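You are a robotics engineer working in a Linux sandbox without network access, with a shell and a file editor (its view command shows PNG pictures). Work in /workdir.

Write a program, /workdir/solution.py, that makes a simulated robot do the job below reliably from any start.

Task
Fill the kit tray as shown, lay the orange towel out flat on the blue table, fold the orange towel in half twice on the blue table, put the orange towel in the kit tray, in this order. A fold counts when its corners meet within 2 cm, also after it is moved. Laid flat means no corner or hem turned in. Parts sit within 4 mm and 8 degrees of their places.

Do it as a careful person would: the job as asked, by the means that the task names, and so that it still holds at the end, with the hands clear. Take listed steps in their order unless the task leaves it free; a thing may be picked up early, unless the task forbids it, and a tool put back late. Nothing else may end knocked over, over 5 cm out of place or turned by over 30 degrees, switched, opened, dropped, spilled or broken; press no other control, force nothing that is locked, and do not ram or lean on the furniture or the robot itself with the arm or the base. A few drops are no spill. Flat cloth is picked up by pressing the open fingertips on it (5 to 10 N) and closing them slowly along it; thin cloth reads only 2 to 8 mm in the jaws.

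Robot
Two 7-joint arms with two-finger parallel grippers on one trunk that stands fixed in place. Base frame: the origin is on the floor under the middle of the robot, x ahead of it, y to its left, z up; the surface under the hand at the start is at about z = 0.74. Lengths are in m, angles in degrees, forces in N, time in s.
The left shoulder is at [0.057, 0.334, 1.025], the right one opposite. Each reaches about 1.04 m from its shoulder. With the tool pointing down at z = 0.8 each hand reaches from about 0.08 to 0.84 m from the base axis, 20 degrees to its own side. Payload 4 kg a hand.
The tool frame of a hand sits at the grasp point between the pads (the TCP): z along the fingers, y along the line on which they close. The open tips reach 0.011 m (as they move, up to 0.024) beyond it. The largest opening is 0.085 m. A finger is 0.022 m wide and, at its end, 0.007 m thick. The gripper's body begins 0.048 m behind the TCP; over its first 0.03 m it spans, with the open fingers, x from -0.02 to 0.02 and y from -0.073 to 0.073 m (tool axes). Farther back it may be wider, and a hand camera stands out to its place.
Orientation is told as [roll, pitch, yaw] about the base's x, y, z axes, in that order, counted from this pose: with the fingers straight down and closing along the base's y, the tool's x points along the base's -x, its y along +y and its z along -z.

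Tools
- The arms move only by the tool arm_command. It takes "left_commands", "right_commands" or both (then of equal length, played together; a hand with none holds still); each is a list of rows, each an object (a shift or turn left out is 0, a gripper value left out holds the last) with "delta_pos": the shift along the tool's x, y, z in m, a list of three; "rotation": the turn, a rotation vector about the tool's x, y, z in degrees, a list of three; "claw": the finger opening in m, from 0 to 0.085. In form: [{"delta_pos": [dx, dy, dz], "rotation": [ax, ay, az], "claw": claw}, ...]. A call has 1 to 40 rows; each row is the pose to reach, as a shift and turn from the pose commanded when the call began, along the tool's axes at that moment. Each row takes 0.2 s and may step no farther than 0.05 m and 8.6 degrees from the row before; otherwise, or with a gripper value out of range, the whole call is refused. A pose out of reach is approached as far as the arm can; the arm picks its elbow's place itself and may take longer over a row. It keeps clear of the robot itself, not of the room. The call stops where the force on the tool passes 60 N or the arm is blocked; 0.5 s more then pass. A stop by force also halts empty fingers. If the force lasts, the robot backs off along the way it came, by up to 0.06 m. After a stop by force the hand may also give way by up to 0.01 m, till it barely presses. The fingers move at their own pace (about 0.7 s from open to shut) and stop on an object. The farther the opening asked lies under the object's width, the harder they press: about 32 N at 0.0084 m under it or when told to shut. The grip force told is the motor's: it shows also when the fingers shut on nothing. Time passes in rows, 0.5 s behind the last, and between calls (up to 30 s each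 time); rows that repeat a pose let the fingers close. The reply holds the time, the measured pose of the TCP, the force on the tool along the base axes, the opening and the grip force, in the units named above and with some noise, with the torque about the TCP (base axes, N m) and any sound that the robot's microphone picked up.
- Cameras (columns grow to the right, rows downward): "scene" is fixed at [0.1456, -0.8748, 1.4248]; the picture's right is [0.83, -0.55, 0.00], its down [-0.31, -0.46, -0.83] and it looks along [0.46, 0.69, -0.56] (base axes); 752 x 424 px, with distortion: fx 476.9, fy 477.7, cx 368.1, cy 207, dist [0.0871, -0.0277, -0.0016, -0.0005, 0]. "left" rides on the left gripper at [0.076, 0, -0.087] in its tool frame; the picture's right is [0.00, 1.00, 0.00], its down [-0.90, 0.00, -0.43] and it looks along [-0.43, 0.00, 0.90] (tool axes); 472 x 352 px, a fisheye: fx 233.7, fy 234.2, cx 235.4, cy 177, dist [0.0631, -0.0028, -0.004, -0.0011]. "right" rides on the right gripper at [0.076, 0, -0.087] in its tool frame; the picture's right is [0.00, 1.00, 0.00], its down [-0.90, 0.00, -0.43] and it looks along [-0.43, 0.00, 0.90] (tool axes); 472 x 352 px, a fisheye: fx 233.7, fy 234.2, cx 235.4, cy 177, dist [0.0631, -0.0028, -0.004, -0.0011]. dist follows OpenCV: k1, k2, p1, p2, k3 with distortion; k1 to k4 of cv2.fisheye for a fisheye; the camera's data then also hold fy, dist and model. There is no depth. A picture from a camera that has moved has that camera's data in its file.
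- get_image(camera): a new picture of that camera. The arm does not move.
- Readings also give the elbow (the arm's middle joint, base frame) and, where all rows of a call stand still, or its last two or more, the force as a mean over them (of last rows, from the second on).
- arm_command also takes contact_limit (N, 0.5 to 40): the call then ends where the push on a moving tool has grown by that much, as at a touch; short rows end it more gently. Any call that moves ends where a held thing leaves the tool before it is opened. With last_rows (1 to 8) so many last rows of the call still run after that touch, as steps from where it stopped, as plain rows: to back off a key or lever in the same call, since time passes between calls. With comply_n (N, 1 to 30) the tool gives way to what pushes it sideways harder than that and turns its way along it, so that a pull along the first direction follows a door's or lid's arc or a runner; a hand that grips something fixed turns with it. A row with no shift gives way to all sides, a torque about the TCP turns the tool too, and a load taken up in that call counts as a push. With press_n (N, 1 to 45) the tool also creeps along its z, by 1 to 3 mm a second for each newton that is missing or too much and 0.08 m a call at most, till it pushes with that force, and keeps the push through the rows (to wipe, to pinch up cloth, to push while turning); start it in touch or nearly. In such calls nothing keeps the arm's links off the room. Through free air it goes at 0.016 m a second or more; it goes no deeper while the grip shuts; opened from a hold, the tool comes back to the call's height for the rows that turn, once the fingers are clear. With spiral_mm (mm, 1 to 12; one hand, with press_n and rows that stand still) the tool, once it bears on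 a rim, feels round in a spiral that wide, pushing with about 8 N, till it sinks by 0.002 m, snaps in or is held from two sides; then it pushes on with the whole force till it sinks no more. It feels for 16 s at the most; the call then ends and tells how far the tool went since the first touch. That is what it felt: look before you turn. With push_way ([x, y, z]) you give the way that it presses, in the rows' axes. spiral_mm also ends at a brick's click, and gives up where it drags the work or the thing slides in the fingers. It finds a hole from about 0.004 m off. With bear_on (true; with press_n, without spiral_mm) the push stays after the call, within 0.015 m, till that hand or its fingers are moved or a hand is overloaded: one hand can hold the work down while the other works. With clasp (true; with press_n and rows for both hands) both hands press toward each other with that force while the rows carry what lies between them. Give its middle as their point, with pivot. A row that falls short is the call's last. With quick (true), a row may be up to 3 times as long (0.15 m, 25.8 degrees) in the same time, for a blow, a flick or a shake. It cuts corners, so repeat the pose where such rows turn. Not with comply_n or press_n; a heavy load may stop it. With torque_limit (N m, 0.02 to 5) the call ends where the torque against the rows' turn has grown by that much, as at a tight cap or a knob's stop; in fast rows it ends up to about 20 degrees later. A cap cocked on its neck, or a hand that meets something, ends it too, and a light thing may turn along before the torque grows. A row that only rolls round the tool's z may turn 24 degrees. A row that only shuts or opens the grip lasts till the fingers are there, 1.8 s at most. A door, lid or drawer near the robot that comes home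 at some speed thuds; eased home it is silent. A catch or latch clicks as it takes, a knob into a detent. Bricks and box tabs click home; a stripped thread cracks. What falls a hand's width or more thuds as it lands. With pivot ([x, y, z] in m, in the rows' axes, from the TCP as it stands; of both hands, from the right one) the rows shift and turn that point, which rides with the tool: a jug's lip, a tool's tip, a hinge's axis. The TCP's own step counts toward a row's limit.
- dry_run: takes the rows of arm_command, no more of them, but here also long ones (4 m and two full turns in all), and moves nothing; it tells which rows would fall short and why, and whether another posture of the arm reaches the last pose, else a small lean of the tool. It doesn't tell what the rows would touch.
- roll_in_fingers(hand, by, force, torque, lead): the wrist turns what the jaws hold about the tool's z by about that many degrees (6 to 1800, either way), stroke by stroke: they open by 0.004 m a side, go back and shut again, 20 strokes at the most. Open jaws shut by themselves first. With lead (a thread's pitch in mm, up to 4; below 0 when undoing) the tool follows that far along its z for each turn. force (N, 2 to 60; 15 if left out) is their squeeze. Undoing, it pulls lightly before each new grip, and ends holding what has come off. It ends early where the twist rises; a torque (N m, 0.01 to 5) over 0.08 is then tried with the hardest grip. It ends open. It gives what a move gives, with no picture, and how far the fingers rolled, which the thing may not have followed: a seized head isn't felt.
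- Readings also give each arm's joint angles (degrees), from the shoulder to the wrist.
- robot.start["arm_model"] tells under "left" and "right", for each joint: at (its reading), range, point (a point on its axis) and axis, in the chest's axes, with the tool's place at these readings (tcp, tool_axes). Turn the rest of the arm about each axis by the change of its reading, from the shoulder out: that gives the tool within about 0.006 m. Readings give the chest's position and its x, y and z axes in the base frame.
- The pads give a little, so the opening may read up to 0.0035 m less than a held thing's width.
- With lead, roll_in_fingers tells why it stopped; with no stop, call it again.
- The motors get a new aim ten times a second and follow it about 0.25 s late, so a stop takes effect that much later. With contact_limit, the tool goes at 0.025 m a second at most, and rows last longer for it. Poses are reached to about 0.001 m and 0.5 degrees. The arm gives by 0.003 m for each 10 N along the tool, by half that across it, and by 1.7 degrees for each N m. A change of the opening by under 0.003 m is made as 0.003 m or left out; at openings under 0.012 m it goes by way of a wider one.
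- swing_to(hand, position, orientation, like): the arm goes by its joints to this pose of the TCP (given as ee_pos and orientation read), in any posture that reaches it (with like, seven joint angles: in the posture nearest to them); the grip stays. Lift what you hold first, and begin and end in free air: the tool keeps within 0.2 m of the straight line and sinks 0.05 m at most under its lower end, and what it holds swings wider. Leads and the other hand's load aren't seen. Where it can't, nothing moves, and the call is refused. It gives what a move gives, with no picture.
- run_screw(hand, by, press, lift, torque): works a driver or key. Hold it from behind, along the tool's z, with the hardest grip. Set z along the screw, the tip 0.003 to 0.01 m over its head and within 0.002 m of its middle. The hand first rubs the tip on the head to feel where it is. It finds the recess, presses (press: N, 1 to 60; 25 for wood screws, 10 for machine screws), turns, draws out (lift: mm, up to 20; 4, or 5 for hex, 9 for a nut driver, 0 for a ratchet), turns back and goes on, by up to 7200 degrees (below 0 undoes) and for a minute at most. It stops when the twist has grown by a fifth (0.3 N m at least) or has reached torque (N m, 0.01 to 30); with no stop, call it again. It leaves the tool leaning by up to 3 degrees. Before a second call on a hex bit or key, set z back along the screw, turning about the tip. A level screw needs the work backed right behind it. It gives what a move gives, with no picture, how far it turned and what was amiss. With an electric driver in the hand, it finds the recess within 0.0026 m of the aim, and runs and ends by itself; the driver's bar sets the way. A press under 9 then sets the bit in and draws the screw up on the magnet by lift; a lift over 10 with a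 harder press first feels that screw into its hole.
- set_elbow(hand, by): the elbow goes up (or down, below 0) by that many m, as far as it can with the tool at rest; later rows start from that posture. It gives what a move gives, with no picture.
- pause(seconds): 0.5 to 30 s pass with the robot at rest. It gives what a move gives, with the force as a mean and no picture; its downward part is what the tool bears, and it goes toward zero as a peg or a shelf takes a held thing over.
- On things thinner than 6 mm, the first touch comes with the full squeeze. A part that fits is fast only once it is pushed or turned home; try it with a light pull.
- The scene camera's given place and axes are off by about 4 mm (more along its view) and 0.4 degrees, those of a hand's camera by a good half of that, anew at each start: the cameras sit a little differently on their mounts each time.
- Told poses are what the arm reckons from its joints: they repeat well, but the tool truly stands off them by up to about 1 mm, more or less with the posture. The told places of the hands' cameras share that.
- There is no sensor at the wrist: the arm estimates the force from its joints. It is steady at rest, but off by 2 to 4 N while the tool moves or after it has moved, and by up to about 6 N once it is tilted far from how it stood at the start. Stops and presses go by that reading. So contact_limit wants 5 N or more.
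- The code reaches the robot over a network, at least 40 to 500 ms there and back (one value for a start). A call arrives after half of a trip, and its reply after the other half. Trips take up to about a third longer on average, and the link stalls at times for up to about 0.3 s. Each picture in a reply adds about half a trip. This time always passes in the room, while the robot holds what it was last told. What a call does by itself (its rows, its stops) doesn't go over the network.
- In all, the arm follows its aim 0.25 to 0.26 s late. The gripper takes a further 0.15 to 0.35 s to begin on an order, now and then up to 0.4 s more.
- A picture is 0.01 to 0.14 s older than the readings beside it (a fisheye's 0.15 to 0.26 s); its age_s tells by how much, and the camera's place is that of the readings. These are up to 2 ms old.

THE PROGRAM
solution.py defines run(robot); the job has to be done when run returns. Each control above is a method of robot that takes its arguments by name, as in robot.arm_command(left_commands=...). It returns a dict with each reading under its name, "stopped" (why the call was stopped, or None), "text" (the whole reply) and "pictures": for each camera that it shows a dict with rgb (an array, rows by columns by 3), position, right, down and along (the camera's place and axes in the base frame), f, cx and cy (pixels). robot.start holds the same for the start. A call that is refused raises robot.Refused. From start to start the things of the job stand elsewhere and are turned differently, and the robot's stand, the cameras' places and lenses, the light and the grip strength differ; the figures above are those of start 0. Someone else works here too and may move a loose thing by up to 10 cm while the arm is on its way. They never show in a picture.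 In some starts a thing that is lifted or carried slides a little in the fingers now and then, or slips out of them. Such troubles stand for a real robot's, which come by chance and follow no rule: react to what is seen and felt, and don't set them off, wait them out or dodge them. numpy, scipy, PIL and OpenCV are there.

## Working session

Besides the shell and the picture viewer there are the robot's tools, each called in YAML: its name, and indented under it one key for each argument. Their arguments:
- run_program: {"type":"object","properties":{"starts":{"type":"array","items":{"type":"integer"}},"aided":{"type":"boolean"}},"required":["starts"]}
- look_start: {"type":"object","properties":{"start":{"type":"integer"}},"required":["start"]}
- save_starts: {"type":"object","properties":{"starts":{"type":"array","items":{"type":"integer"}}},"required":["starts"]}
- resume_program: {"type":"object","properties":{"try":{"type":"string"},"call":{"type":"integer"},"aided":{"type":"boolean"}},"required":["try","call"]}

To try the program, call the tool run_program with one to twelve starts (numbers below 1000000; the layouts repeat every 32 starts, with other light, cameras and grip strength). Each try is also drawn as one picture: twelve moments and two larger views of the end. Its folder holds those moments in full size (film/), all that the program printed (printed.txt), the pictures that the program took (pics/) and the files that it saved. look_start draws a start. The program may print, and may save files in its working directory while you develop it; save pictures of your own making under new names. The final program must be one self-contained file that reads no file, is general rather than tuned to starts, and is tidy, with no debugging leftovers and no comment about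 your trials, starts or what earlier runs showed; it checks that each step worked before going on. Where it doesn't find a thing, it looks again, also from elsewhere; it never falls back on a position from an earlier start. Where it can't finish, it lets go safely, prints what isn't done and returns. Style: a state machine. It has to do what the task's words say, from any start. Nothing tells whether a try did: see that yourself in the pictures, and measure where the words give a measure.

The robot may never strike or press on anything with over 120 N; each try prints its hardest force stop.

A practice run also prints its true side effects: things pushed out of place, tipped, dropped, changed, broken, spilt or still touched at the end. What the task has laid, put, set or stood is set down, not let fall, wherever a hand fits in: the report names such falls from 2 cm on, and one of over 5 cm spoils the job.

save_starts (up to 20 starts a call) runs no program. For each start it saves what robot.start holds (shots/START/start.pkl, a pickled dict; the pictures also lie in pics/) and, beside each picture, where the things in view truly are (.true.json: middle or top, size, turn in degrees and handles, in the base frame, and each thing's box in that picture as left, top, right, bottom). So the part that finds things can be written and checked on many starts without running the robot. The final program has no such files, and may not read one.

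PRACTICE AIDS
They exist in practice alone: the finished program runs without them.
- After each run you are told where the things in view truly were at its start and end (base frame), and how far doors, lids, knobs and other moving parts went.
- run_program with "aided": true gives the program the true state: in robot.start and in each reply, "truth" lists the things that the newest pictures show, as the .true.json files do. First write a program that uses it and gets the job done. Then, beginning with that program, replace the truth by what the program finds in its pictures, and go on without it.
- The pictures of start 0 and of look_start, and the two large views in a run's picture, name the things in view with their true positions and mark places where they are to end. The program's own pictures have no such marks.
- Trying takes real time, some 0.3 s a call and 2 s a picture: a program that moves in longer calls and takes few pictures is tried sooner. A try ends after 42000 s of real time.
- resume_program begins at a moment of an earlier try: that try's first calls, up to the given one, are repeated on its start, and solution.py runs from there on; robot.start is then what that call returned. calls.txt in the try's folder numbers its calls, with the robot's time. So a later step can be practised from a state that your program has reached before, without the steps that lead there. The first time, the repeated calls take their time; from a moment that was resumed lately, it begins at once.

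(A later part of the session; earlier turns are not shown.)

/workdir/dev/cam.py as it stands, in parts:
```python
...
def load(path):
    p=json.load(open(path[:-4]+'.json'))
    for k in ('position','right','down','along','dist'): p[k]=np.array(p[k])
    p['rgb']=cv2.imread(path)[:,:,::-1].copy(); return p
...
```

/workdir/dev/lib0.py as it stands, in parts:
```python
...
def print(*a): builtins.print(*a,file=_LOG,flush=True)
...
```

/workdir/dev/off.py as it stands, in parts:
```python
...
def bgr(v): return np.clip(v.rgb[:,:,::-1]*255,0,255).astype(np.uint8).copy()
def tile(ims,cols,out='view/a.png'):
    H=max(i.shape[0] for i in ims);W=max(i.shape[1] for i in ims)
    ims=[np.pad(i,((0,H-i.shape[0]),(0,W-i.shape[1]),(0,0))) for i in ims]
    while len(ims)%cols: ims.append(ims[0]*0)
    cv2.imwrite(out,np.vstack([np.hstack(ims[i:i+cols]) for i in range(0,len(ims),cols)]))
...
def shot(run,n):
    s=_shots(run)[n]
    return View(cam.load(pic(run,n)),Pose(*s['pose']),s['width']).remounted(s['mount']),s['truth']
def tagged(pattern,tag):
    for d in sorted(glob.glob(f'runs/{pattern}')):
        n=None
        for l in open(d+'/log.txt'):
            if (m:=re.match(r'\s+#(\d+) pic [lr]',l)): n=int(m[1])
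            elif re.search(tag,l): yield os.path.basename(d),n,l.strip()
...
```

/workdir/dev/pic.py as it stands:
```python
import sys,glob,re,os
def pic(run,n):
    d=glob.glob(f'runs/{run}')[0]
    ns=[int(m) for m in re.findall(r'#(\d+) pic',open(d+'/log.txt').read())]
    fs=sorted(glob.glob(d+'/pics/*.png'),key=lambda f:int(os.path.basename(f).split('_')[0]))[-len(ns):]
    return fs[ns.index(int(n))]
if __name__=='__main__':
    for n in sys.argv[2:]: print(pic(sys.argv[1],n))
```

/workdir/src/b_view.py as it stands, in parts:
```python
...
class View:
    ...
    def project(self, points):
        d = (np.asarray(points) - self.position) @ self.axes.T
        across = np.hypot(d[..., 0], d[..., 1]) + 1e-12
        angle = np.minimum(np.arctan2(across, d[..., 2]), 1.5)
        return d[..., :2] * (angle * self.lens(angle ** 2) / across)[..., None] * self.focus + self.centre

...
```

```bash
cd /workdir && sed -n 208,297p runs/036_start11/log.txt | cut -c1-250 | grep -v " pic "
```

```text
PART scent close [-0.6  0.5  0. ] lean 0/0 
PLAN right <0.495 -0.003 0.795 h30 t10 r0> <0.753 -0.387 0.803 h75 t10 r0> 1.1876561823830214 True
STATE pick_part
   #137 282.9 r [0.4955, -0.0036, 0.8451] [-0.2, 10.1, -149.8] F [2.4, -1.0, 0.8] w 0.0525 0.0 q [59, 41, 35, 95, -32, 43, 20]  
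   #138 283.7 r [0.4952, -0.0037, 0.8456] [-0.2, 10.1, -149.7] F [2.8, -0.8, 0.8] w 0.0525 0.0 q [59, 41, 35, 95, -32, 43, 20]  
PART scent again q0.81 [-1.1  0.5  0. ] lean 0/0 
   #140 284.8 r [0.4939, -0.0032, 0.8378] [0.3, 10.0, -150.1] F [1.9, -0.3, 1.1] w 0.0444 0.1 q [59, 41, 35, 96, -32, 42, 19]  
   #141 287.1 r [0.4953, -0.0036, 0.7952] [-0.1, 10.0, -150.2] F [0.3, -0.8, 1.7] w 0.0444 0.1 q [57, 45, 31, 97, -35, 37, 22] {'contact_limit': 12} 
   #142 288.9 r [0.4949, -0.0033, 0.7951] [-0.1, 10.0, -150.2] F [0.8, -0.5, 1.9] w 0.0218 27.4 q [57, 45, 31, 97, -35, 37, 22]  
STATE carry_part
CARRY 30 [0.011 0.011 0.011 0.011 0.011 0.011 0.049 0.016 0.016 0.047]
   #143 296.2 r [0.754, -0.3865, 0.8419] [-0.2, 9.8, -104.9] F [-0.6, -0.4, -0.8] w 0.0218 27.3 q [-5, 65, 16, 36, -25, 80, 91]  
STATE insert_part
   #144 297.0 r [0.7532, -0.3866, 0.8416] [-0.1, 9.8, -105.0] F [-0.8, -0.9, -1.7] w 0.0218 27.3 q [-5, 65, 16, 37, -25, 80, 91]  
TRAY share 0.36 [ 0.2 -0.5] -0.0
PART scent held [-0.6 -1.7 -0.6] lean 0/0 
   #146 298.2 r [0.7532, -0.3865, 0.8406] [0.0, 10.5, -104.9] F [-0.6, -1.3, -0.9] w 0.0218 28.0 q [-5, 64, 16, 37, -26, 80, 92]  
   #147 300.9 r [0.7532, -0.3877, 0.8212] [-0.2, 9.8, -105.0] F [-0.8, 0.1, 0.7] w 0.0218 27.8 q [-5, 66, 16, 38, -25, 78, 92] {'contact_limit': 7} ["stopped in row 10 (right hand): the force on the tool changed by as much as was asked; the commanded
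DEPTH 18.0
   #148 319.2 r [0.7593, -0.3887, 0.803] [0.2, 10.2, -104.8] F [0.4, 2.8, 5.9] w 0.0218 27.6 q [-6, 68, 14, 37, -24, 76, 92] {'press_n': 10, 'spiral_mm': 6} ['the right tool went since the first touch: [0.0061, -0.0014, 0.0]']
DEPTH -0.2
   #149 321.1 r [0.7589, -0.3889, 0.803] [0.1, 10.2, -104.8] F [0.6, -1.1, -1.0] w 0.0414 0.0 q [-6, 68, 14, 37, -24, 76, 92]  
   #150 322.9 r [0.7581, -0.3918, 0.9038] [0.1, 9.7, -105.0] F [0.9, -0.3, -0.7] w 0.0414 0.0 q [-7, 64, 14, 26, -22, 90, 88]  
STATE choose_move
   #151 327.7 r [0.6587, -0.2685, 0.9053] [0.3, 34.9, 130.6] F [-1.1, 1.0, 0.2] w 0.0851 0.1 q [58, 57, 70, 88, -32, 46, -42]  
   #152 328.5 r [0.6584, -0.2689, 0.9048] [0.3, 34.9, 130.7] F [-1.5, 1.1, -0.1] w 0.0851 0.0 q [58, 57, 70, 88, -32, 46, -42]  
   #154 332.3 r [0.6405, -0.4895, 0.9051] [-0.3, 35.3, -139.5] F [2.5, 0.7, 0.0] w 0.0851 0.0 q [-50, 45, -32, 86, -17, 42, 81]  
   #155 333.1 r [0.6405, -0.4893, 0.905] [-0.3, 35.3, -139.6] F [2.6, 1.0, -0.2] w 0.0851 0.0 q [-50, 45, -32, 86, -17, 42, 81]  
PART scent close [ 6.2  2.7 -8. ] lean 0/0 
PLAN right <0.765 -0.381 0.801 h-60 t10 r0> <0.752 -0.388 0.809 h75 t10 r0> 2.5456713761649836 True
STATE pick_part
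   #157 338.2 r [0.7647, -0.3807, 0.8461] [-0.1, 10.6, 120.1] F [0.3, 1.4, 0.6] w 0.0522 0.0 q [8, 63, 28, 43, -17, 72, -51]  
   #158 338.9 r [0.7642, -0.381, 0.8457] [0.0, 10.6, 120.1] F [0.4, 1.0, -0.2] w 0.0522 0.0 q [8, 63, 28, 43, -17, 72, -51]  
PART scent again q0.71 [-3.3  2.4 -8. ] lean 0/0 
   #160 340.6 r [0.7559, -0.3816, 0.8382] [-0.2, 9.6, 120.0] F [0.0, 0.0, 0.4] w 0.044 0.0 q [8, 62, 28, 46, -17, 70, -50]  
   #161 342.6 r [0.7554, -0.3813, 0.8007] [0.0, 10.0, 120.0] F [-0.1, -0.1, 0.6] w 0.044 0.1 q [9, 64, 27, 49, -18, 65, -51] {'contact_limit': 12} 
   #162 344.6 r [0.7555, -0.3812, 0.8007] [0.4, 9.9, 120.1] F [-0.5, 0.0, 0.7] w 0.0218 28.2 q [9, 64, 27, 48, -17, 66, -51]  
STATE carry_part
CARRY 29 [0.047 0.062 0.071 0.071 0.071 0.069 0.074 0.074 0.047 0.047]
   #163 351.6 r [0.7524, -0.389, 0.8476] [0.1, 10.0, -105.2] F [0.1, 0.9, 0.3] w 0.0218 28.3 q [-12, 64, -8, 37, -3, 78, 84]  
STATE insert_part
   #164 352.4 r [0.7525, -0.3887, 0.8477] [0.1, 10.0, -105.3] F [0.3, 0.9, 0.6] w 0.0218 28.0 q [-12, 64, -8, 37, -3, 78, 83]  
TRAY share 0.43 [-0.2 -1.9] -0.6
PART scent held [-0.8 -4.2 -8. ] lean 0/0 
   #166 353.6 r [0.7574, -0.3887, 0.8464] [0.2, 10.0, -105.3] F [0.4, 0.5, 0.0] w 0.0218 28.1 q [-11, 65, -8, 34, -3, 79, 83]  
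   #167 356.6 r [0.7594, -0.3888, 0.8228] [0.1, 10.0, -105.8] F [-0.4, -1.1, 1.1] w 0.0218 27.9 q [-11, 67, -8, 36, -3, 76, 83] {'contact_limit': 7} ["stopped in row 12 (right hand): the force on the tool changed by as much as was asked; the commande
DEPTH 14.1
DEPTH 14.1
   #168 358.1 r [0.7595, -0.3887, 0.8227] [0.1, 10.0, -105.8] F [-0.3, -1.1, 0.6] w 0.0414 0.1 q [-11, 67, -8, 36, -3, 76, 83]  
   #169 359.5 r [0.7588, -0.3886, 0.9104] [0.2, 10.0, -105.8] F [1.2, 0.6, 0.3] w 0.0414 0.0 q [-11, 64, -8, 25, -3, 89, 82]  
STATE choose_move
   #170 364.7 r [0.658, -0.2677, 0.9053] [0.0, 34.7, 130.9] F [-1.2, -0.6, 0.9] w 0.0851 0.0 q [52, 49, 54, 88, -11, 41, -57]  
   #171 365.4 r [0.6579, -0.2682, 0.9048] [0.1, 34.7, 131.0] F [-0.6, -0.6, 1.2] w 0.0851 0.1 q [52, 49, 54, 88, -11, 41, -57]  
   #173 369.3 r [0.6413, -0.4889, 0.906] [0.1, 34.9, -139.3] F [0.7, -0.4, 1.3] w 0.0851 0.0 q [-59, 52, -53, 85, 11, 42, 60]  
   #174 370.1 r [0.6413, -0.4886, 0.9059] [0.1, 34.8, -139.3] F [0.5, -0.3, 1.3] w 0.0851 0.1 q [-59, 52, -53, 85, 11, 41, 60]  
PART scent close [-0.9 -0.9  8.5] lean 90/118 
PLAN right <0.730 -0.435 0.796 h-23 t0 r0> <0.545 0.017 0.766 h-86 t0 r0> 1.8375786135613448 False
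STATE pick_part
   #176 374.3 r [0.7302, -0.4344, 0.8325] [-0.1, -0.1, 157.4] F [0.8, -1.2, 1.8] w 0.0525 0.1 q [-12, 63, -10, 41, 10, 76, -17]  
   #177 375.1 r [0.7297, -0.4342, 0.8315] [-0.2, -0.2, 157.5] F [1.0, -0.7, 1.0] w 0.0525 0.1 q [-12, 63, -10, 41, 10, 76, -17]  
PART scent again q0.84 [ 9.2 -3.4  8.5] lean 90/118 
   #179 376.2 r [0.7388, -0.4386, 0.823] [0.2, 0.3, 161.2] F [0.1, -0.7, 0.3] w 0.0444 0.0 q [-12, 65, -11, 38, 10, 77, -14]  
   #180 378.1 r [0.7395, -0.4382, 0.7954] [-0.2, -0.1, 161.1] F [0.2, -0.8, -0.1] w 0.0444 0.0 q [-12, 67, -11, 39, 10, 74, -14] {'contact_limit': 12} 
   #181 379.9 r [0.7395, -0.4382, 0.7956] [-0.2, 0.0, 161.1] F [0.5, -0.7, -0.2] w 0.0215 26.9 q [-12, 67, -11, 39, 10, 74, -14]  
STATE carry_part
CARRY 31 [ 0.018  0.017  0.016  0.014  0.019  0.019 -0.019 -0.019 -0.019 -0.019 -0.019]
   #182 387.0 r [0.5461, 0.0173, 0.7758] [0.2, 0.1, 94.1] F [1.4, -1.9, 0.5] w 0.0215 26.8 q [39, 55, 6, 71, -6, 55, -117]  
STATE set_part_down
   #183 387.8 r [0.5457, 0.0179, 0.7786] [-0.3, -0.1, 94.1] F [1.4, -1.8, 0.6] w 0.0215 26.4 q [39, 54, 6, 72, -6, 54, -117]  
   #184 389.2 r [0.5458, 0.0181, 0.775] [-0.2, -0.1, 94.1] F [1.5, -1.0, 2.8] w 0.0215 26.7 q [39, 54, 6, 72, -7, 54, -117] {'contact_limit': 7} ["stopped in row 4 (right hand): the force on the tool changed by as much as was asked; the commanded pos
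   #185 390.7 r [0.5459, 0.018, 0.775] [-0.2, -0.1, 94.1] F [1.9, -0.8, 2.6] w 0.0425 0.0 q [39, 54, 6, 72, -7, 54, -117]  
   #186 392.5 r [0.5456, 0.0184, 0.9105] [-0.3, -0.1, 94.1] F [-0.9, -0.5, 0.0] w 0.0425 0.0 q [39, 45, 8, 64, -6, 71, -118]  
STATE choose_move
   #187 396.3 r [0.5909, -0.0096, 0.9393] [0.0, -5.0, 169.2] F [-0.5, -1.0, 1.0] w 0.0851 0.0 q [26, 52, -9, 46, 4, 86, -43]  
   #188 397.1 r [0.5908, -0.0095, 0.9394] [0.0, -5.0, 169.1] F [-0.7, -1.0, 1.0] w 0.0851 0.1 q [26, 52, -9, 46, 4, 86, -43]  
   #190 400.8 r [0.5554, 0.0428, 0.94] [0.0, -5.3, -100.9] F [0.2, -0.4, 1.0] w 0.0851 0.1 q [30, 54, -24, 45, 22, 89, 32]  
   #191 401.6 r [0.5555, 0.043, 0.94] [0.0, -5.3, -101.0] F [0.2, -0.1, 0.5] w 0.0851 0.0 q [30, 54, -24, 45, 22, 89, 31]  
PART scent close [-1.8 -3.4 -4.5] lean 90/90 
```

```bash
cd /workdir && cat src/c_things.py
```

```text
# ---------------------------------------------------------------- table and tray

@dataclass(frozen=True)
class Frame:
    """A level frame: its origin, and the azimuth of its x axis."""
    origin: np.ndarray
    ahead: float

    def point(self, x, y, z=TABLE_Z):
        x, y, z = (np.asarray(v, float)[..., None] for v in (x, y, z))
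        return at_height(self.origin, 0) + x * unit(self.ahead) + y * unit(self.ahead + 90) + z * UP

    def coordinates(self, points):
        d = np.asarray(points) - self.origin
        return d @ unit(self.ahead), d @ unit(self.ahead + 90)

    def nudged(self, x, y, turn):
        return replace(self, origin=self.point(x, y), ahead=self.ahead + turn)


@dataclass(frozen=True)
class Table(Frame):
    """The origin is the point of the near edge that lies closest to the robot."""
    right_end: float
    left_end: float

    FREE_DEPTH = 0.39  # the card and the carton stand behind this

    def carries(self, points, margin=0.0):
        x, y = self.coordinates(points)
        return (x > margin) & (x < 0.55) & (y > self.right_end + margin) & (y < self.left_end - margin)


def find_table(views):
    grid = Frame(np.zeros(3), 0).point(*np.mgrid[0:1.3:0.004, -1.2:1.2:0.004])
    blue = np.any([view.labels_at(grid) == TABLE for view in views], axis=0)
    points = grid[largest_blob(ndimage.binary_opening(blue, iterations=3))]
    if len(points) < 6000:
        raise Setback("the blue table is not in sight")
    outline = points[cv2.convexHull(np.float32(points[:, :2]), returnPoints=False).ravel()]
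    sides = [(a, b) for a, b in itertools.combinations(outline, 2) if flat_distance(a, b) > 0.3]

    def support(side):
        normal = unit(wrap(azimuth(side[1] - side[0]) + 90, 180))
        depth = (points - side[0]) @ normal
        return np.count_nonzero(abs(depth) < 0.008) if depth.min() > -0.008 and side[0] @ normal > 0.1 else 0

    a, b = max(sides, key=support)
    ahead = wrap(azimuth(b - a) + 90, 180)
    along = outline @ unit(ahead + 90)
    return Table(unit(ahead) * (a @ unit(ahead)), ahead, along.min(), along.max())


class Tray(Frame):
    """The origin is the middle of the row of pockets."""
    FLOOR_Z, SEAT_Z, INSERT_Z, RIM_Z = 0.744, 0.748, 0.770, 0.772
    HALF_WIDTH, NEAR_END, FAR_END, WALL = 0.126, -0.282, 0.038, 0.005
    INSERT_HALF_DEPTH = 0.034

    def pocket(self, kind):
        return self.point(0, kind.pocket_y, self.SEAT_Z)

    def surface_z(self, points):
        """The height of the tray, or of the table beside it, under these points."""
        x, y = self.coordinates(points)
        inside = np.minimum(np.minimum(x - self.NEAR_END, self.FAR_END - x), self.HALF_WIDTH - abs(y))
        return np.select([inside < 0, inside < self.WALL, x > -self.INSERT_HALF_DEPTH],
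                         [TABLE_Z, self.RIM_Z, self.INSERT_Z], self.FLOOR_Z)


@lru_cache
def insert_edges():
    """Points on the edges of the light insert, and the directions toward their light side."""
    def rectangle(y, half_x, half_y, light):
        for sign in (1, -1):
            for s in np.arange(0.003 - half_y, half_y - 0.002, 0.003):
                yield sign * half_x, y + s, sign * light, 0
            for s in np.arange(0.003 - half_x, half_x - 0.002, 0.003):
                yield s, y + sign * half_y, 0, sign * light

    rows = list(rectangle(0, Tray.INSERT_HALF_DEPTH, Tray.HALF_WIDTH - 0.0035, -1))
    for kind in KIT:
        if kind.is_round:
            radius = kind.width / 2 + 0.001
            rows += [(radius * np.cos(a), kind.pocket_y + radius * np.sin(a), np.cos(a), np.sin(a))
                     for a in np.arange(0, 2 * np.pi, 0.003 / radius)]
        else:
            rows += rectangle(kind.pocket_y, kind.length / 2 + 0.001, kind.width / 2 + 0.001, 1)
    return np.array(rows).T


def fit_tray(guess, view):
    """Lays the insert's edges over the picture. Returns the tray and the share of edges that show."""
    x, y, toward_x, toward_y = insert_edges()
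    brightness = np.ascontiguousarray(view.rgb[..., 0])

    def contrast(tray, spread):
        offsets = spread * np.array([[1], [0.5], [-0.5], [-1]])
        points = tray.point(x + offsets * toward_x, y + offsets * toward_y, Tray.INSERT_Z)
        rise = [0.5, 0.5, -0.5, -0.5] @ view.sample(brightness, points)
        return np.tanh(3 * rise) * (view.labels_at(points) != UNSEEN).all(0)

    tray = guess
    for spread in (0.006, 0.002):
        best, _ = climb(lambda d: contrast(tray.nudged(*d), spread).sum(), [0, 0, 0],
                        [spread / 2, spread / 2, 300 * spread], 4)
        tray = tray.nudged(*best)
    return tray, np.mean(contrast(tray, 0.003) > 0.25)


def calibrate(tray, views):
    """How the camera sits off on its mount (a shift and a turn, in tool axes), from
    pictures of the insert taken with the hand turned different ways."""
    x, y, toward_x, toward_y = insert_edges()
    offsets = np.linspace(-0.003, 0.003, 13)[:, None]
    sightings = []
    for view in views:
        seen, _ = fit_tray(tray, view)
        points = seen.point(x + offsets * toward_x, y + offsets * toward_y, Tray.INSERT_Z)
        rise = np.diff(view.sample(np.ascontiguousarray(view.rgb[..., 0]), points), axis=0)
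        weight = np.maximum(rise, 0) ** 2 + 1e-9
        edge = (weight * (offsets[1:] + offsets[:-1]) / 2).sum(0) / weight.sum(0)
        clear = (rise.sum(0) > 0.12) & (view.labels_at(points) != UNSEEN).all(0)
        if clear.mean() < 0.5:
            raise Setback("the tray's pockets do not show clearly")
        pixels = view.project(seen.point(x + edge * toward_x, y + edge * toward_y, Tray.INSERT_Z))
        sightings.append((view, pixels, clear))

    scale = np.array([0.002] * 3 + [0.2] * 3 + [0.02, 0.02, 5])

    def misfit(unknowns):
        mount_error, nudge = np.split(unknowns * scale, [6])
        misses = [3 * unknowns]
        for view, pixels, clear in sightings:
            a, b = tray.nudged(*nudge).coordinates(view.remounted(mount_error).on_plane(pixels, Tray.INSERT_Z))
            misses.append(1000 * ((a - x) * toward_x + (b - y) * toward_y)[clear])
        return np.concatenate(misses)

    fit = least_squares(misfit, np.zeros(9))
    if fit.fun.std() > 0.9 or abs(fit.x[:6]).max() > 4:
        raise Setback("the pictures of the tray do not agree")
    return (fit.x * scale)[:6]


def find_tray(table, views):
    """Searches the table for the insert's pattern of light and dark."""
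    cell = 0.003
    x, y = np.mgrid[0.1:0.55:cell, table.right_end - 0.05:table.left_end:cell]
    grid = table.point(x, y, Tray.INSERT_Z)
    edge_x, edge_y, toward_x, toward_y = insert_edges()
    found = []
    for view in views:
        picture = view.sample(np.minimum(view.rgb[..., 0], view.rgb[..., 2]), grid)
        matches = []
        for turn in range(-24, 25, 3):
            stencil = np.zeros((71, 101), np.float32)
            for sign in (1, -1):
                spots = Frame(np.zeros(3), turn).point(edge_x + 0.004 * sign * toward_x,
                                                       edge_y + 0.004 * sign * toward_y)
                np.add.at(stencil, tuple(np.round(spots[:, :2] / cell + [35, 50]).astype(int).T), sign)
            match = cv2.filter2D(picture, -1, stencil)
            matches.append((match.max(), turn, grid.reshape(-1, 3)[match.argmax()]))
        _, turn, middle = max(matches, key=lambda m: m[0])
        found.append(fit_tray(Tray(middle, table.ahead + turn), view))
    tray, share = max(found, key=lambda f: f[1])
    return tray if share > 0.4 else None


# ---------------------------------------------------------------- the kit's parts

def rings(*profile):
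    """Points of a solid of revolution, from (radius, height) pairs."""
    return np.array([r * unit(a) + z * UP for r, z in profile for a in range(0, 360, 15)])


@dataclass(frozen=True, eq=False)
class Kind:
    """A part of the kit; its own z runs from the foot to the cap."""
    name: str
    width: float
    length: float
    height: float
    grip_height: float
    pocket_y: float
    body_colour: int
    body: np.ndarray
    cap_colour: int
    cap: np.ndarray
    labelled: bool = False
    give: float = 0.0015  # how much less than its width it reads in the jaws

    @property
    def is_round(self):
        return self.width == self.length


# In the order of the card's steps.
KIT = [
    Kind("gloss bottle", 0.038, 0.038, 0.117, 0.069, 0.0974,
         PURPLE, rings((0.018, 0), (0.019, 0.002), (0.019, 0.045), (0.019, 0.088), (0.0103, 0.098)),
         DARK, rings((0.0103, 0.098), (0.0103, 0.117)), labelled=True),
    Kind("rain repellent bottle", 0.032, 0.032, 0.086, 0.046, 0.0494,
         BLUE, rings((0.015, 0), (0.016, 0.002), (0.016, 0.03), (0.016, 0.061), (0.0098, 0.070)),
         DARK, rings((0.0098, 0.070), (0.0098, 0.086)), labelled=True),
    Kind("scent vial", 0.022, 0.022, 0.066, 0.046, 0.0086,
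         GREEN, rings((0.0105, 0), (0.0105, 0.047)), LIGHT, rings((0.0105, 0.047), (0.0095, 0.066))),
    Kind("wax pot", 0.052, 0.052, 0.048, 0.042, -0.0433,
         YELLOW, rings((0.0255, 0), (0.0255, 0.036)), DARK, rings((0.025, 0.036), (0.025, 0.048))),
    Kind("applicator block", 0.028, 0.042, 0.052, 0.044, -0.0993,
         RED, box_points((-0.014, 0.014), (-0.021, 0.021), (0, 0.042), 0.02),
         DARK, box_points((-0.013, 0.013), (-0.020, 0.020), (0.042, 0.052), 0.02), give=0.005),
]


@dataclass(frozen=True)
class Part:
    kind: Kind
    middle: np.ndarray
    axes: np.ndarray
    is_seated: bool = False

    def place(self, points):
        """From the part's own frame into the base frame."""
        return self.middle + (points - UP * self.kind.height / 2) @ self.axes.T

    @property
    def points(self):
        return self.place(np.vstack([self.kind.body, self.kind.cap]))

    def contains_any(self, points):
        own = (points - self.middle) @ self.axes + UP * self.kind.height / 2
        return any(((own > solid.min(0)) & (own < solid.max(0))).all(1).any()
                   for solid in (self.kind.body, self.kind.cap))

    @property
    def lean(self):
        return np.degrees(np.arccos(np.clip(self.axes[2, 2], -1, 1)))

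    def moved(self, x, y, z=0.0, turn=0.0, tip=0.0):
        """Shifted, turned about the upright, and tipped farther the way that it leans."""
        hinge = unit(azimuth(self.axes[:, 2]) + 90)
        rotation = cv2.Rodrigues(UP * np.radians(turn))[0] @ cv2.Rodrigues(hinge * np.radians(tip))[0]
        return Part(self.kind, self.middle + [x, y, z], rotation @ self.axes)


def seated(kind, tray):
    """The part as it stands in its pocket."""
    axes = Rotation.from_euler("z", tray.ahead + 90, degrees=True).as_matrix()
    return Part(kind, tray.pocket(kind) + UP * kind.height / 2, axes, is_seated=True)


class Match:
    """Tells how well a part in a given pose agrees with the colours in one picture."""
    ZOOM = 3

    def __init__(self, kind, view):
        self.view = view
        body, cap = np.full((2, ORANGE + 1), -0.4, np.float32)
        body[[GREY, LIGHT, BLUISH]] = (0, 0.4, 0.5) if kind.labelled else (-0.5, -0.8, -0.2)
        cap[[DARK, GREY, LIGHT, BLUISH]] = (0.8, 0.5, -0.2, 0.1) if kind.cap_colour == DARK else (-0.4, 0.3, 0.8, 0.1)
        body[[TABLE, kind.body_colour]], cap[[TABLE, kind.body_colour]] = (-1, 1), -1
        body[[UNSEEN, OTHER]] = cap[[UNSEEN, OTHER]] = 0
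        layers = body[view.labels], cap[view.labels], np.float32(view.labels == kind.body_colour)
        self.body, self.cap, self.own = (cv2.resize(layer, None, fx=self.ZOOM, fy=self.ZOOM) for layer in layers)

    def tally(self, part):
        """Of the pixels that the part covers: their worth, their number, and the number in its own colour."""
        floor = [-np.inf, -np.inf, Tray.INSERT_Z if part.is_seated else 0]
        solids = [np.maximum(part.place(solid), floor) for solid in (part.kind.body, part.kind.cap)]
        outlines = [(self.view.project(solid) + 0.5) * self.ZOOM - 0.5 for solid in solids]
        size = self.body.shape[::-1]
        low = np.clip(np.vstack(outlines).min(0) - 1, 0, size).astype(int)
        high = np.clip(np.vstack(outlines).max(0) + 2, 0, size).astype(int)
        if (high <= low).any():
            return 0.0, 0, 0.0
        canvas = np.zeros((high - low)[::-1], np.uint8)
        cap_in_front = (self.view.position - solids[1][0]) @ part.axes[:, 2] > 0
        for piece in (0, 1) if cap_in_front else (1, 0):
            convex_fill(canvas, outlines[piece] - low, piece + 1)
        window = np.s_[low[1]:high[1], low[0]:high[0]]
        body, cap = canvas == 1, canvas == 2
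        worth = self.body[window][body].sum() + self.cap[window][cap].sum()
        return worth, np.count_nonzero(canvas), self.own[window][canvas > 0].sum()

    def score(self, part):
        return self.tally(part)[0]

    def quality(self, part):
        worth, count, _ = self.tally(part)
        return worth / max(count, 200)


def resting_turns(kind):
    """The ways in which the part can rest: on its foot, on a side, on its cap."""
    spins = [0] if kind.is_round else [0, 90]
    turns = [0] if kind.is_round else range(0, 180, 30)
    leans = (0, 180) if kind.height < 2 * kind.width else (0,)
    angles = [(turn, lean, 0) for lean in leans for turn in turns]
    angles += [(turn, 90, spin) for turn in range(0, 360, 30) for spin in spins]
    return Rotation.from_euler("ZYZ", angles, degrees=True).as_matrix()


def refine(part, matches, step=0.004, free=False):
    """Shifts and turns the part to its best agreement; free lets it also rise and tip."""
    turn = 0 if part.kind.is_round and abs(part.axes[2, 2]) > 0.999 else 8
    best, _ = climb(lambda d: sum(match.score(part.moved(*d)) for match in matches),
                    np.zeros(5), [step, step, step * free, turn, 8 * free], 5)
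    return part.moved(*best)


def find_part(kind, views, table, tray):
    """The pose that explains the pictures best, or None."""
    matches = [Match(kind, view) for view in views]
    sightings = []
    for view in views:
        _, _, stats, centroids = cv2.connectedComponentsWithStats(np.uint8(view.labels == kind.body_colour))
        blobs = [(area, pixel) for area, pixel in zip(stats[1:, cv2.CC_STAT_AREA], centroids[1:])
                 if area > 6 and table.carries(view.on_plane(pixel, TABLE_Z + 0.03), -0.03)]
        sightings += [(view, pixel) for _, pixel in sorted(blobs, key=lambda blob: -blob[0])[:3]]
    guesses = {}
    for (number, (view, pixel)), axes in itertools.product(enumerate(sightings), resting_turns(kind)):
        part = Part(kind, np.zeros(3), axes)
        body, bottom = part.place(UP * kind.body[:, 2].max() / 2), part.points[:, 2].min()
        for level in (TABLE_Z, Tray.FLOOR_Z, Tray.INSERT_Z):
            guess = part.moved(*view.on_plane(pixel, level + body[2] - bottom) - body)
            if level == TABLE_Z or abs(tray.surface_z(guess.middle) - level) < 0.003:
                score = sum(match.score(guess) for match in matches)
                guesses.setdefault((number, round(part.lean), level), []).append((score, guess))
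    leaders = sorted((max(group, key=lambda g: g[0]) for group in guesses.values()), key=lambda g: -g[0])
    leaders = [guess for _, guess in leaders]
    fits = [refine(guess, matches) for stance in (0, 90, 180)
            for guess in [guess for guess in leaders if round(guess.lean) == stance][:3]]
    if not fits:
        return None
    if not kind.is_round:
        fits += [refine(part.moved(0, 0, 0, turn), matches) for part in fits for turn in (60, 120)]

    def evidence(part):
        worth, _, own = np.sum([match.tally(part) for match in matches], axis=0)
        return min(worth, 6 * own) * (1.1 if part.lean < 1 else 1) * (1.25 if part.is_seated else 1)

    part = max([*fits, seated(kind, tray)], key=evidence)
    if part.lean > 1 and len(views) > 1:
        propped = refine(part, matches, free=True)
        if evidence(propped) > 1.1 * evidence(part) and propped.points[:, 2].min() > TABLE_Z - 0.004:
            part = propped
    return part if max(match.quality(part) for match in matches) > 0.2 else None
```

```bash
cd /workdir && for d in runs/036_start{26,16,9,14,15,17}; do echo $d; grep -E "^TOWEL[45]" $d/log.txt | cut -c1-130; done
```

```text
runs/036_start26
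TOWEL4 area 0.25 size 181 178 (5 -6) (0 -10) (8 -4) MAX 10 z [22 15  7  3]
TOWEL5 area 0.24 size 179 181 (6 -2) (3 -4) (1 -7) MAX 8 z [27 17 12  7]
TOWEL4 area 0.25 size 178 180 (2 -3) (-8 -4) (-2 2) MAX 10 z [23 18  4  3]
TOWEL5 area 0.25 size 175 183 (0 -6) (-12 -9) (-18 -15) MAX 23 z [24 18 11  7]
runs/036_start16
TOWEL4 area 0.26 size 185 183 (8 -8) (17 2) (15 8) MAX 17 z [21  9 11  3]
TOWEL5 area 0.25 size 183 183 (7 -9) (19 14) (7 -1) MAX 26 z [28  8 12  7]
TOWEL4 area 0.25 size 182 175 (1 -9) (-1 -12) (-2 -4) MAX 12 z [25 19  8  3]
TOWEL5 area 0.26 size 182 181 (1 -15) (0 -16) (-1 -14) MAX 16 z [29 21 13  7]
TOWEL4 area 0.26 size 185 176 (1 -10) (-2 -10) (5 -2) MAX 11 z [23 12  7  3]
TOWEL5 area 0.24 size 185 184 (-7 -16) (-17 -14) (-29 -5) MAX 29 z [34 18  7  7]
runs/036_start9
TOWEL4 area 0.25 size 184 177 (2 -12) (1 -9) (5 -6) MAX 12 z [20 13  8  3]
TOWEL5 area 0.25 size 183 181 (2 -14) (-8 -13) (-13 -9) MAX 16 z [32 18 13  7]
TOWEL4 area 0.26 size 186 177 (5 -9) (4 -9) (4 -3) MAX 10 z [21 20  8  3]
TOWEL5 area 0.26 size 185 181 (1 -13) (-5 -15) (-5 -10) MAX 16 z [27 23 12  7]
runs/036_start14
TOWEL4 area 0.30 size 187 218 (-66 -28) (-8 22) (18 -16) MAX 85 z [ 8 14  8  3]
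TOWEL5 area 0.28 size 190 213 (-68 -16) (-14 17) (5 -9) MAX 73 z [14 40 15  7]
TOWEL4 area 0.25 size 181 181 (2 -8) (-1 -8) (4 -3) MAX 8 z [20 12  7  3]
TOWEL5 area 0.25 size 176 184 (-4 -10) (-8 -8) (-19 -14) MAX 24 z [23 14 10  7]
TOWEL4 area 0.27 size 183 192 (-29 -21) (-9 -8) (-2 -22) MAX 36 z [27 22 12  4]
TOWEL5 area 0.27 size 188 197 (-36 -21) (-10 -11) (-6 -22) MAX 42 z [27 18 13  7]
runs/036_start15
TOWEL4 area 0.25 size 181 175 (4 -9) (-2 -6) (6 -3) MAX 10 z [22 11  7  3]
TOWEL5 area 0.25 size 180 179 (3 -13) (-5 -12) (-4 -18) MAX 18 z [34 16 13  7]
TOWEL4 area 0.25 size 181 174 (1 -13) (-1 -12) (3 -7) MAX 13 z [22 13  7  3]
TOWEL5 area 0.25 size 182 178 (-3 -18) (-11 -25) (-12 -19) MAX 27 z [25 13 12  7]
runs/036_start17
TOWEL4 area 0.25 size 175 186 (2 2) (-4 -9) (3 -12) MAX 14 z [20 15  9  3]
TOWEL5 area 0.25 size 185 189 (-0 2) (-6 -8) (-4 -7) MAX 11 z [24 18 13  7]
TOWEL4 area 0.25 size 177 179 (19 -5) (26 -5) (26 -1) MAX 26 z [24 14  8  3]
TOWEL5 area 0.25 size 178 181 (15 3) (21 5) (13 -0) MAX 21 z [29 16  9  7]
```

```bash
cd /workdir && cat dev/crop.py; cat dev/snaps.py; cat dev/off.py; cat dev/trial_base.py; python3 - <<'E'
import pickle
s=pickle.load(open('/workdir/runs/036_start26/views.pkl','rb'))
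k=sorted(s)[-1]
print(s[k]['truth']['orange towel'])
E
```

```text
# crop.py run:idx ... -> zoomed crops around the towel in the last picture before each TOWEL line
exec(open('dev/off.py').read())
ims=[]; Z=float(os.environ.get('Z',2))
for arg in sys.argv[1:]:
    run,_,idx=arg.partition(':')
    L=list(tagged(run,os.environ.get('TAG','^TOWEL')))
    for i in map(int,idx.split(',')):
        ns=sorted(_shots(run)); n=ns[ns.index(L[i][1])-int(os.environ.get('BACK',0))]
        v,T=shot(run,n); m=largest_blob(v.labels==ORANGE); r,c=np.nonzero(m)
        im=bgr(v)[max(r.min()-10,0):r.max()+10,max(c.min()-10,0):c.max()+10]
        ims.append(cv2.resize(im,None,fx=Z,fy=Z,interpolation=cv2.INTER_CUBIC))
tile(ims,min(len(ims),int(os.environ.get('COLS',3))))
# snaps.py run... -> crops of all hand pictures (env N=slice)
exec(open('dev/off.py').read())
rows=[]; Z=float(os.environ.get('Z',.9)); r0,r1,c0,c1=eval(os.environ.get('BOX','60,330,85,385'))
for run in sys.argv[1:]:
    for n in eval('sorted(_shots(run))[%s]'%os.environ.get('N',':')):
        v,T=shot(run,n); im=cv2.resize(bgr(v)[r0:r1,c0:c1],None,fx=Z,fy=Z,interpolation=cv2.INTER_CUBIC)
        cv2.putText(im,str(n),(2,12),0,.45,(0,0,0)); rows.append(im)
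tile(rows,int(os.environ.get('COLS',5)))
import sys,glob,json,re,pickle,os
sys.path.insert(0,'dev')
for _f in sorted(glob.glob('src/[a-y]_*.py')): exec(compile(open(_f).read(),_f,'exec'))
import cam; from data import frames
np.set_printoptions(precision=4,suppress=True,linewidth=200)
def state(f,k):
    h=f[:-4].split('_')[-1]; last=None
    for l in open(os.path.dirname(f)+'/../log.txt'):
        m=re.match(r'\s+#(\d+) [\d.]+ (\w) (\[.*?\]) (\[.*?\]) F .*? w ([-\d.]+)',l)
        if m and int(m[1])<k and m[2]==h[0]: last=m
    y,r,t=Rotation.from_euler('xyz',eval(last[4]),degrees=True).as_euler('ZXY',degrees=True)
    return Pose(np.array(eval(last[3])),wrap(y-180),t,-r),float(last[5])
def view(f,k): return View(cam.load(f),*state(f,k))
PAL=np.uint8([[0,0,0],[255,0,255],[230,190,150],[70,70,70],[255,255,255],[200,0,130],[255,0,0],[0,170,0],[0,255,255],[0,0,255],[0,140,255]])
def bgr(v): return np.clip(v.rgb[:,:,::-1]*255,0,255).astype(np.uint8).copy()
def tile(ims,cols,out='view/a.png'):
    H=max(i.shape[0] for i in ims);W=max(i.shape[1] for i in ims)
    ims=[np.pad(i,((0,H-i.shape[0]),(0,W-i.shape[1]),(0,0))) for i in ims]
    while len(ims)%cols: ims.append(ims[0]*0)
    cv2.imwrite(out,np.vstack([np.hstack(ims[i:i+cols]) for i in range(0,len(ims),cols)]))
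from pic import pic
PAL=np.uint8([[0,0,0],[255,0,255],[230,190,150],[50,50,50],[130,130,130],[255,255,255],[255,160,160],[200,0,130],[255,0,0],[0,170,0],[0,255,255],[0,0,255],[0,140,255]])
@lru_cache
def _shots(run): return pickle.load(open(glob.glob(f'runs/{run}')[0]+'/views.pkl','rb'))
def shot(run,n):
    s=_shots(run)[n]
    return View(cam.load(pic(run,n)),Pose(*s['pose']),s['width']).remounted(s['mount']),s['truth']
def tagged(pattern,tag):
    for d in sorted(glob.glob(f'runs/{pattern}')):
        n=None
        for l in open(d+'/log.txt'):
            if (m:=re.match(r'\s+#(\d+) pic [lr]',l)): n=int(m[1])
            elif re.search(tag,l): yield os.path.basename(d),n,l.strip()
def true_part(k,T):
    t=T[k.name]; return Part(k,np.array(t['centre']),np.eye(3)).moved(0,0,0,t['yaw'])
def draw_part(im,v,part,z=1,col=(0,255,0)):
    for s in (part.kind.body,part.kind.cap):
        cv2.polylines(im,[cv2.convexHull(np.int32(((v.project(part.place(s))+.5)*z-.5)*16))],True,col,1,cv2.LINE_AA,4)
class Trial(Job):
    def get_bearings(s):
        r = s.robot.robot; r.get_image(camera='scene'); T = r.truth
        c = T['blue table_top']['top']; t = T['kit tray_top']
        s.table = Table(np.array([c[0] - .364, 0, 0]), 0, c[1] - .6, c[1] + .6); s.tray = Tray(np.array(t['top']) + [.157, 0, 0], 0)
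        s.filled = list(KIT)
        c = np.array(T['orange towel']['own_corners']); s.order = np.argsort([(azimuth(p - c.mean(0)) - 90) % 360 for p in c])
        return s.inspect_towel
    def recover(s): return None
    def snap(s, tag, hands=['right']):
        s.robot.stay(hands, [None])
        for h in hands: s.robot.view(h)
        s.robot.robot.get_image(camera='scene')
        log('SNAP', tag, *[np.int32((p - [0, 0, .74]) * 1e3) for p in s.c], 'tips', *[np.int32((s.robot.pose(h).tips() - [0, 0, .74]) * 1e3) for h in hands], *[s.robot.width(h) for h in hands])
    @property
    def c(s): return np.array(s.robot.robot.truth['orange towel']['own_corners'])[s.order]
{'name': 'orange towel', 'centre': [0.644, -0.435, 0.759], 'corners': [[0.729, -0.356, 0.757], [0.556, -0.358, 0.748], [0.556, -0.515, 0.747], [0.726, -0.515, 0.758]], 'top_z': 0.787, 'own_corners': [[0.708, -0.524, 0.747], [0.714, -0.518, 0.751], [0.726, -0.515, 0.758], [0.726, -0.509, 0.764]], 'lies_open': 0.25}
```

```bash
cd /workdir
cat > dev/close.py <<'E'
# close.py pattern tag [slice] -> CLOSE pictures after the tagged lines with true corners
exec(open('dev/off.py').read())
ims=[]; Z=float(os.environ.get('Z',2)); R=int(os.environ.get('R',70))
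L=list(tagged(sys.argv[1],'^'+sys.argv[2]+'|^CLOSE'))
P=[(b[0],b[1],a[2]) for a,b in zip(L,L[1:]) if a[2].startswith(sys.argv[2]) and b[2].startswith('CLOSE') and a[0]==b[0]]
for run,n,line in eval('P[%s]'%(sys.argv[3] if len(sys.argv)>3 else ':')):
    v,T=shot(run,n); c=np.array(T['orange towel']['own_corners']); px=v.project(c); m=np.int32(px.mean(0))
    im=cv2.resize(np.pad(bgr(v),((R,R),(R,R),(0,0)))[m[1]:m[1]+2*R,m[0]:m[0]+2*R],None,fx=Z,fy=Z,interpolation=cv2.INTER_CUBIC)
    for p,col in zip(px[np.argsort(-c[:,2])],[(255,255,255),(0,255,0),(255,0,0),(0,0,0)]): cv2.circle(im,tuple(np.int32((p-m+R+.5)*Z)),2,col,-1)
    cv2.putText(im,run[9:]+' '+re.search(r'MAX \d+',line)[0],(2,12),0,.45,(0,0,0)); ims.append(im)
tile(ims,int(os.environ.get('COLS',5)))
E
rm -f view/a.png; python3 dev/close.py "036_*" TOWEL5
```

```text
(no output)
```

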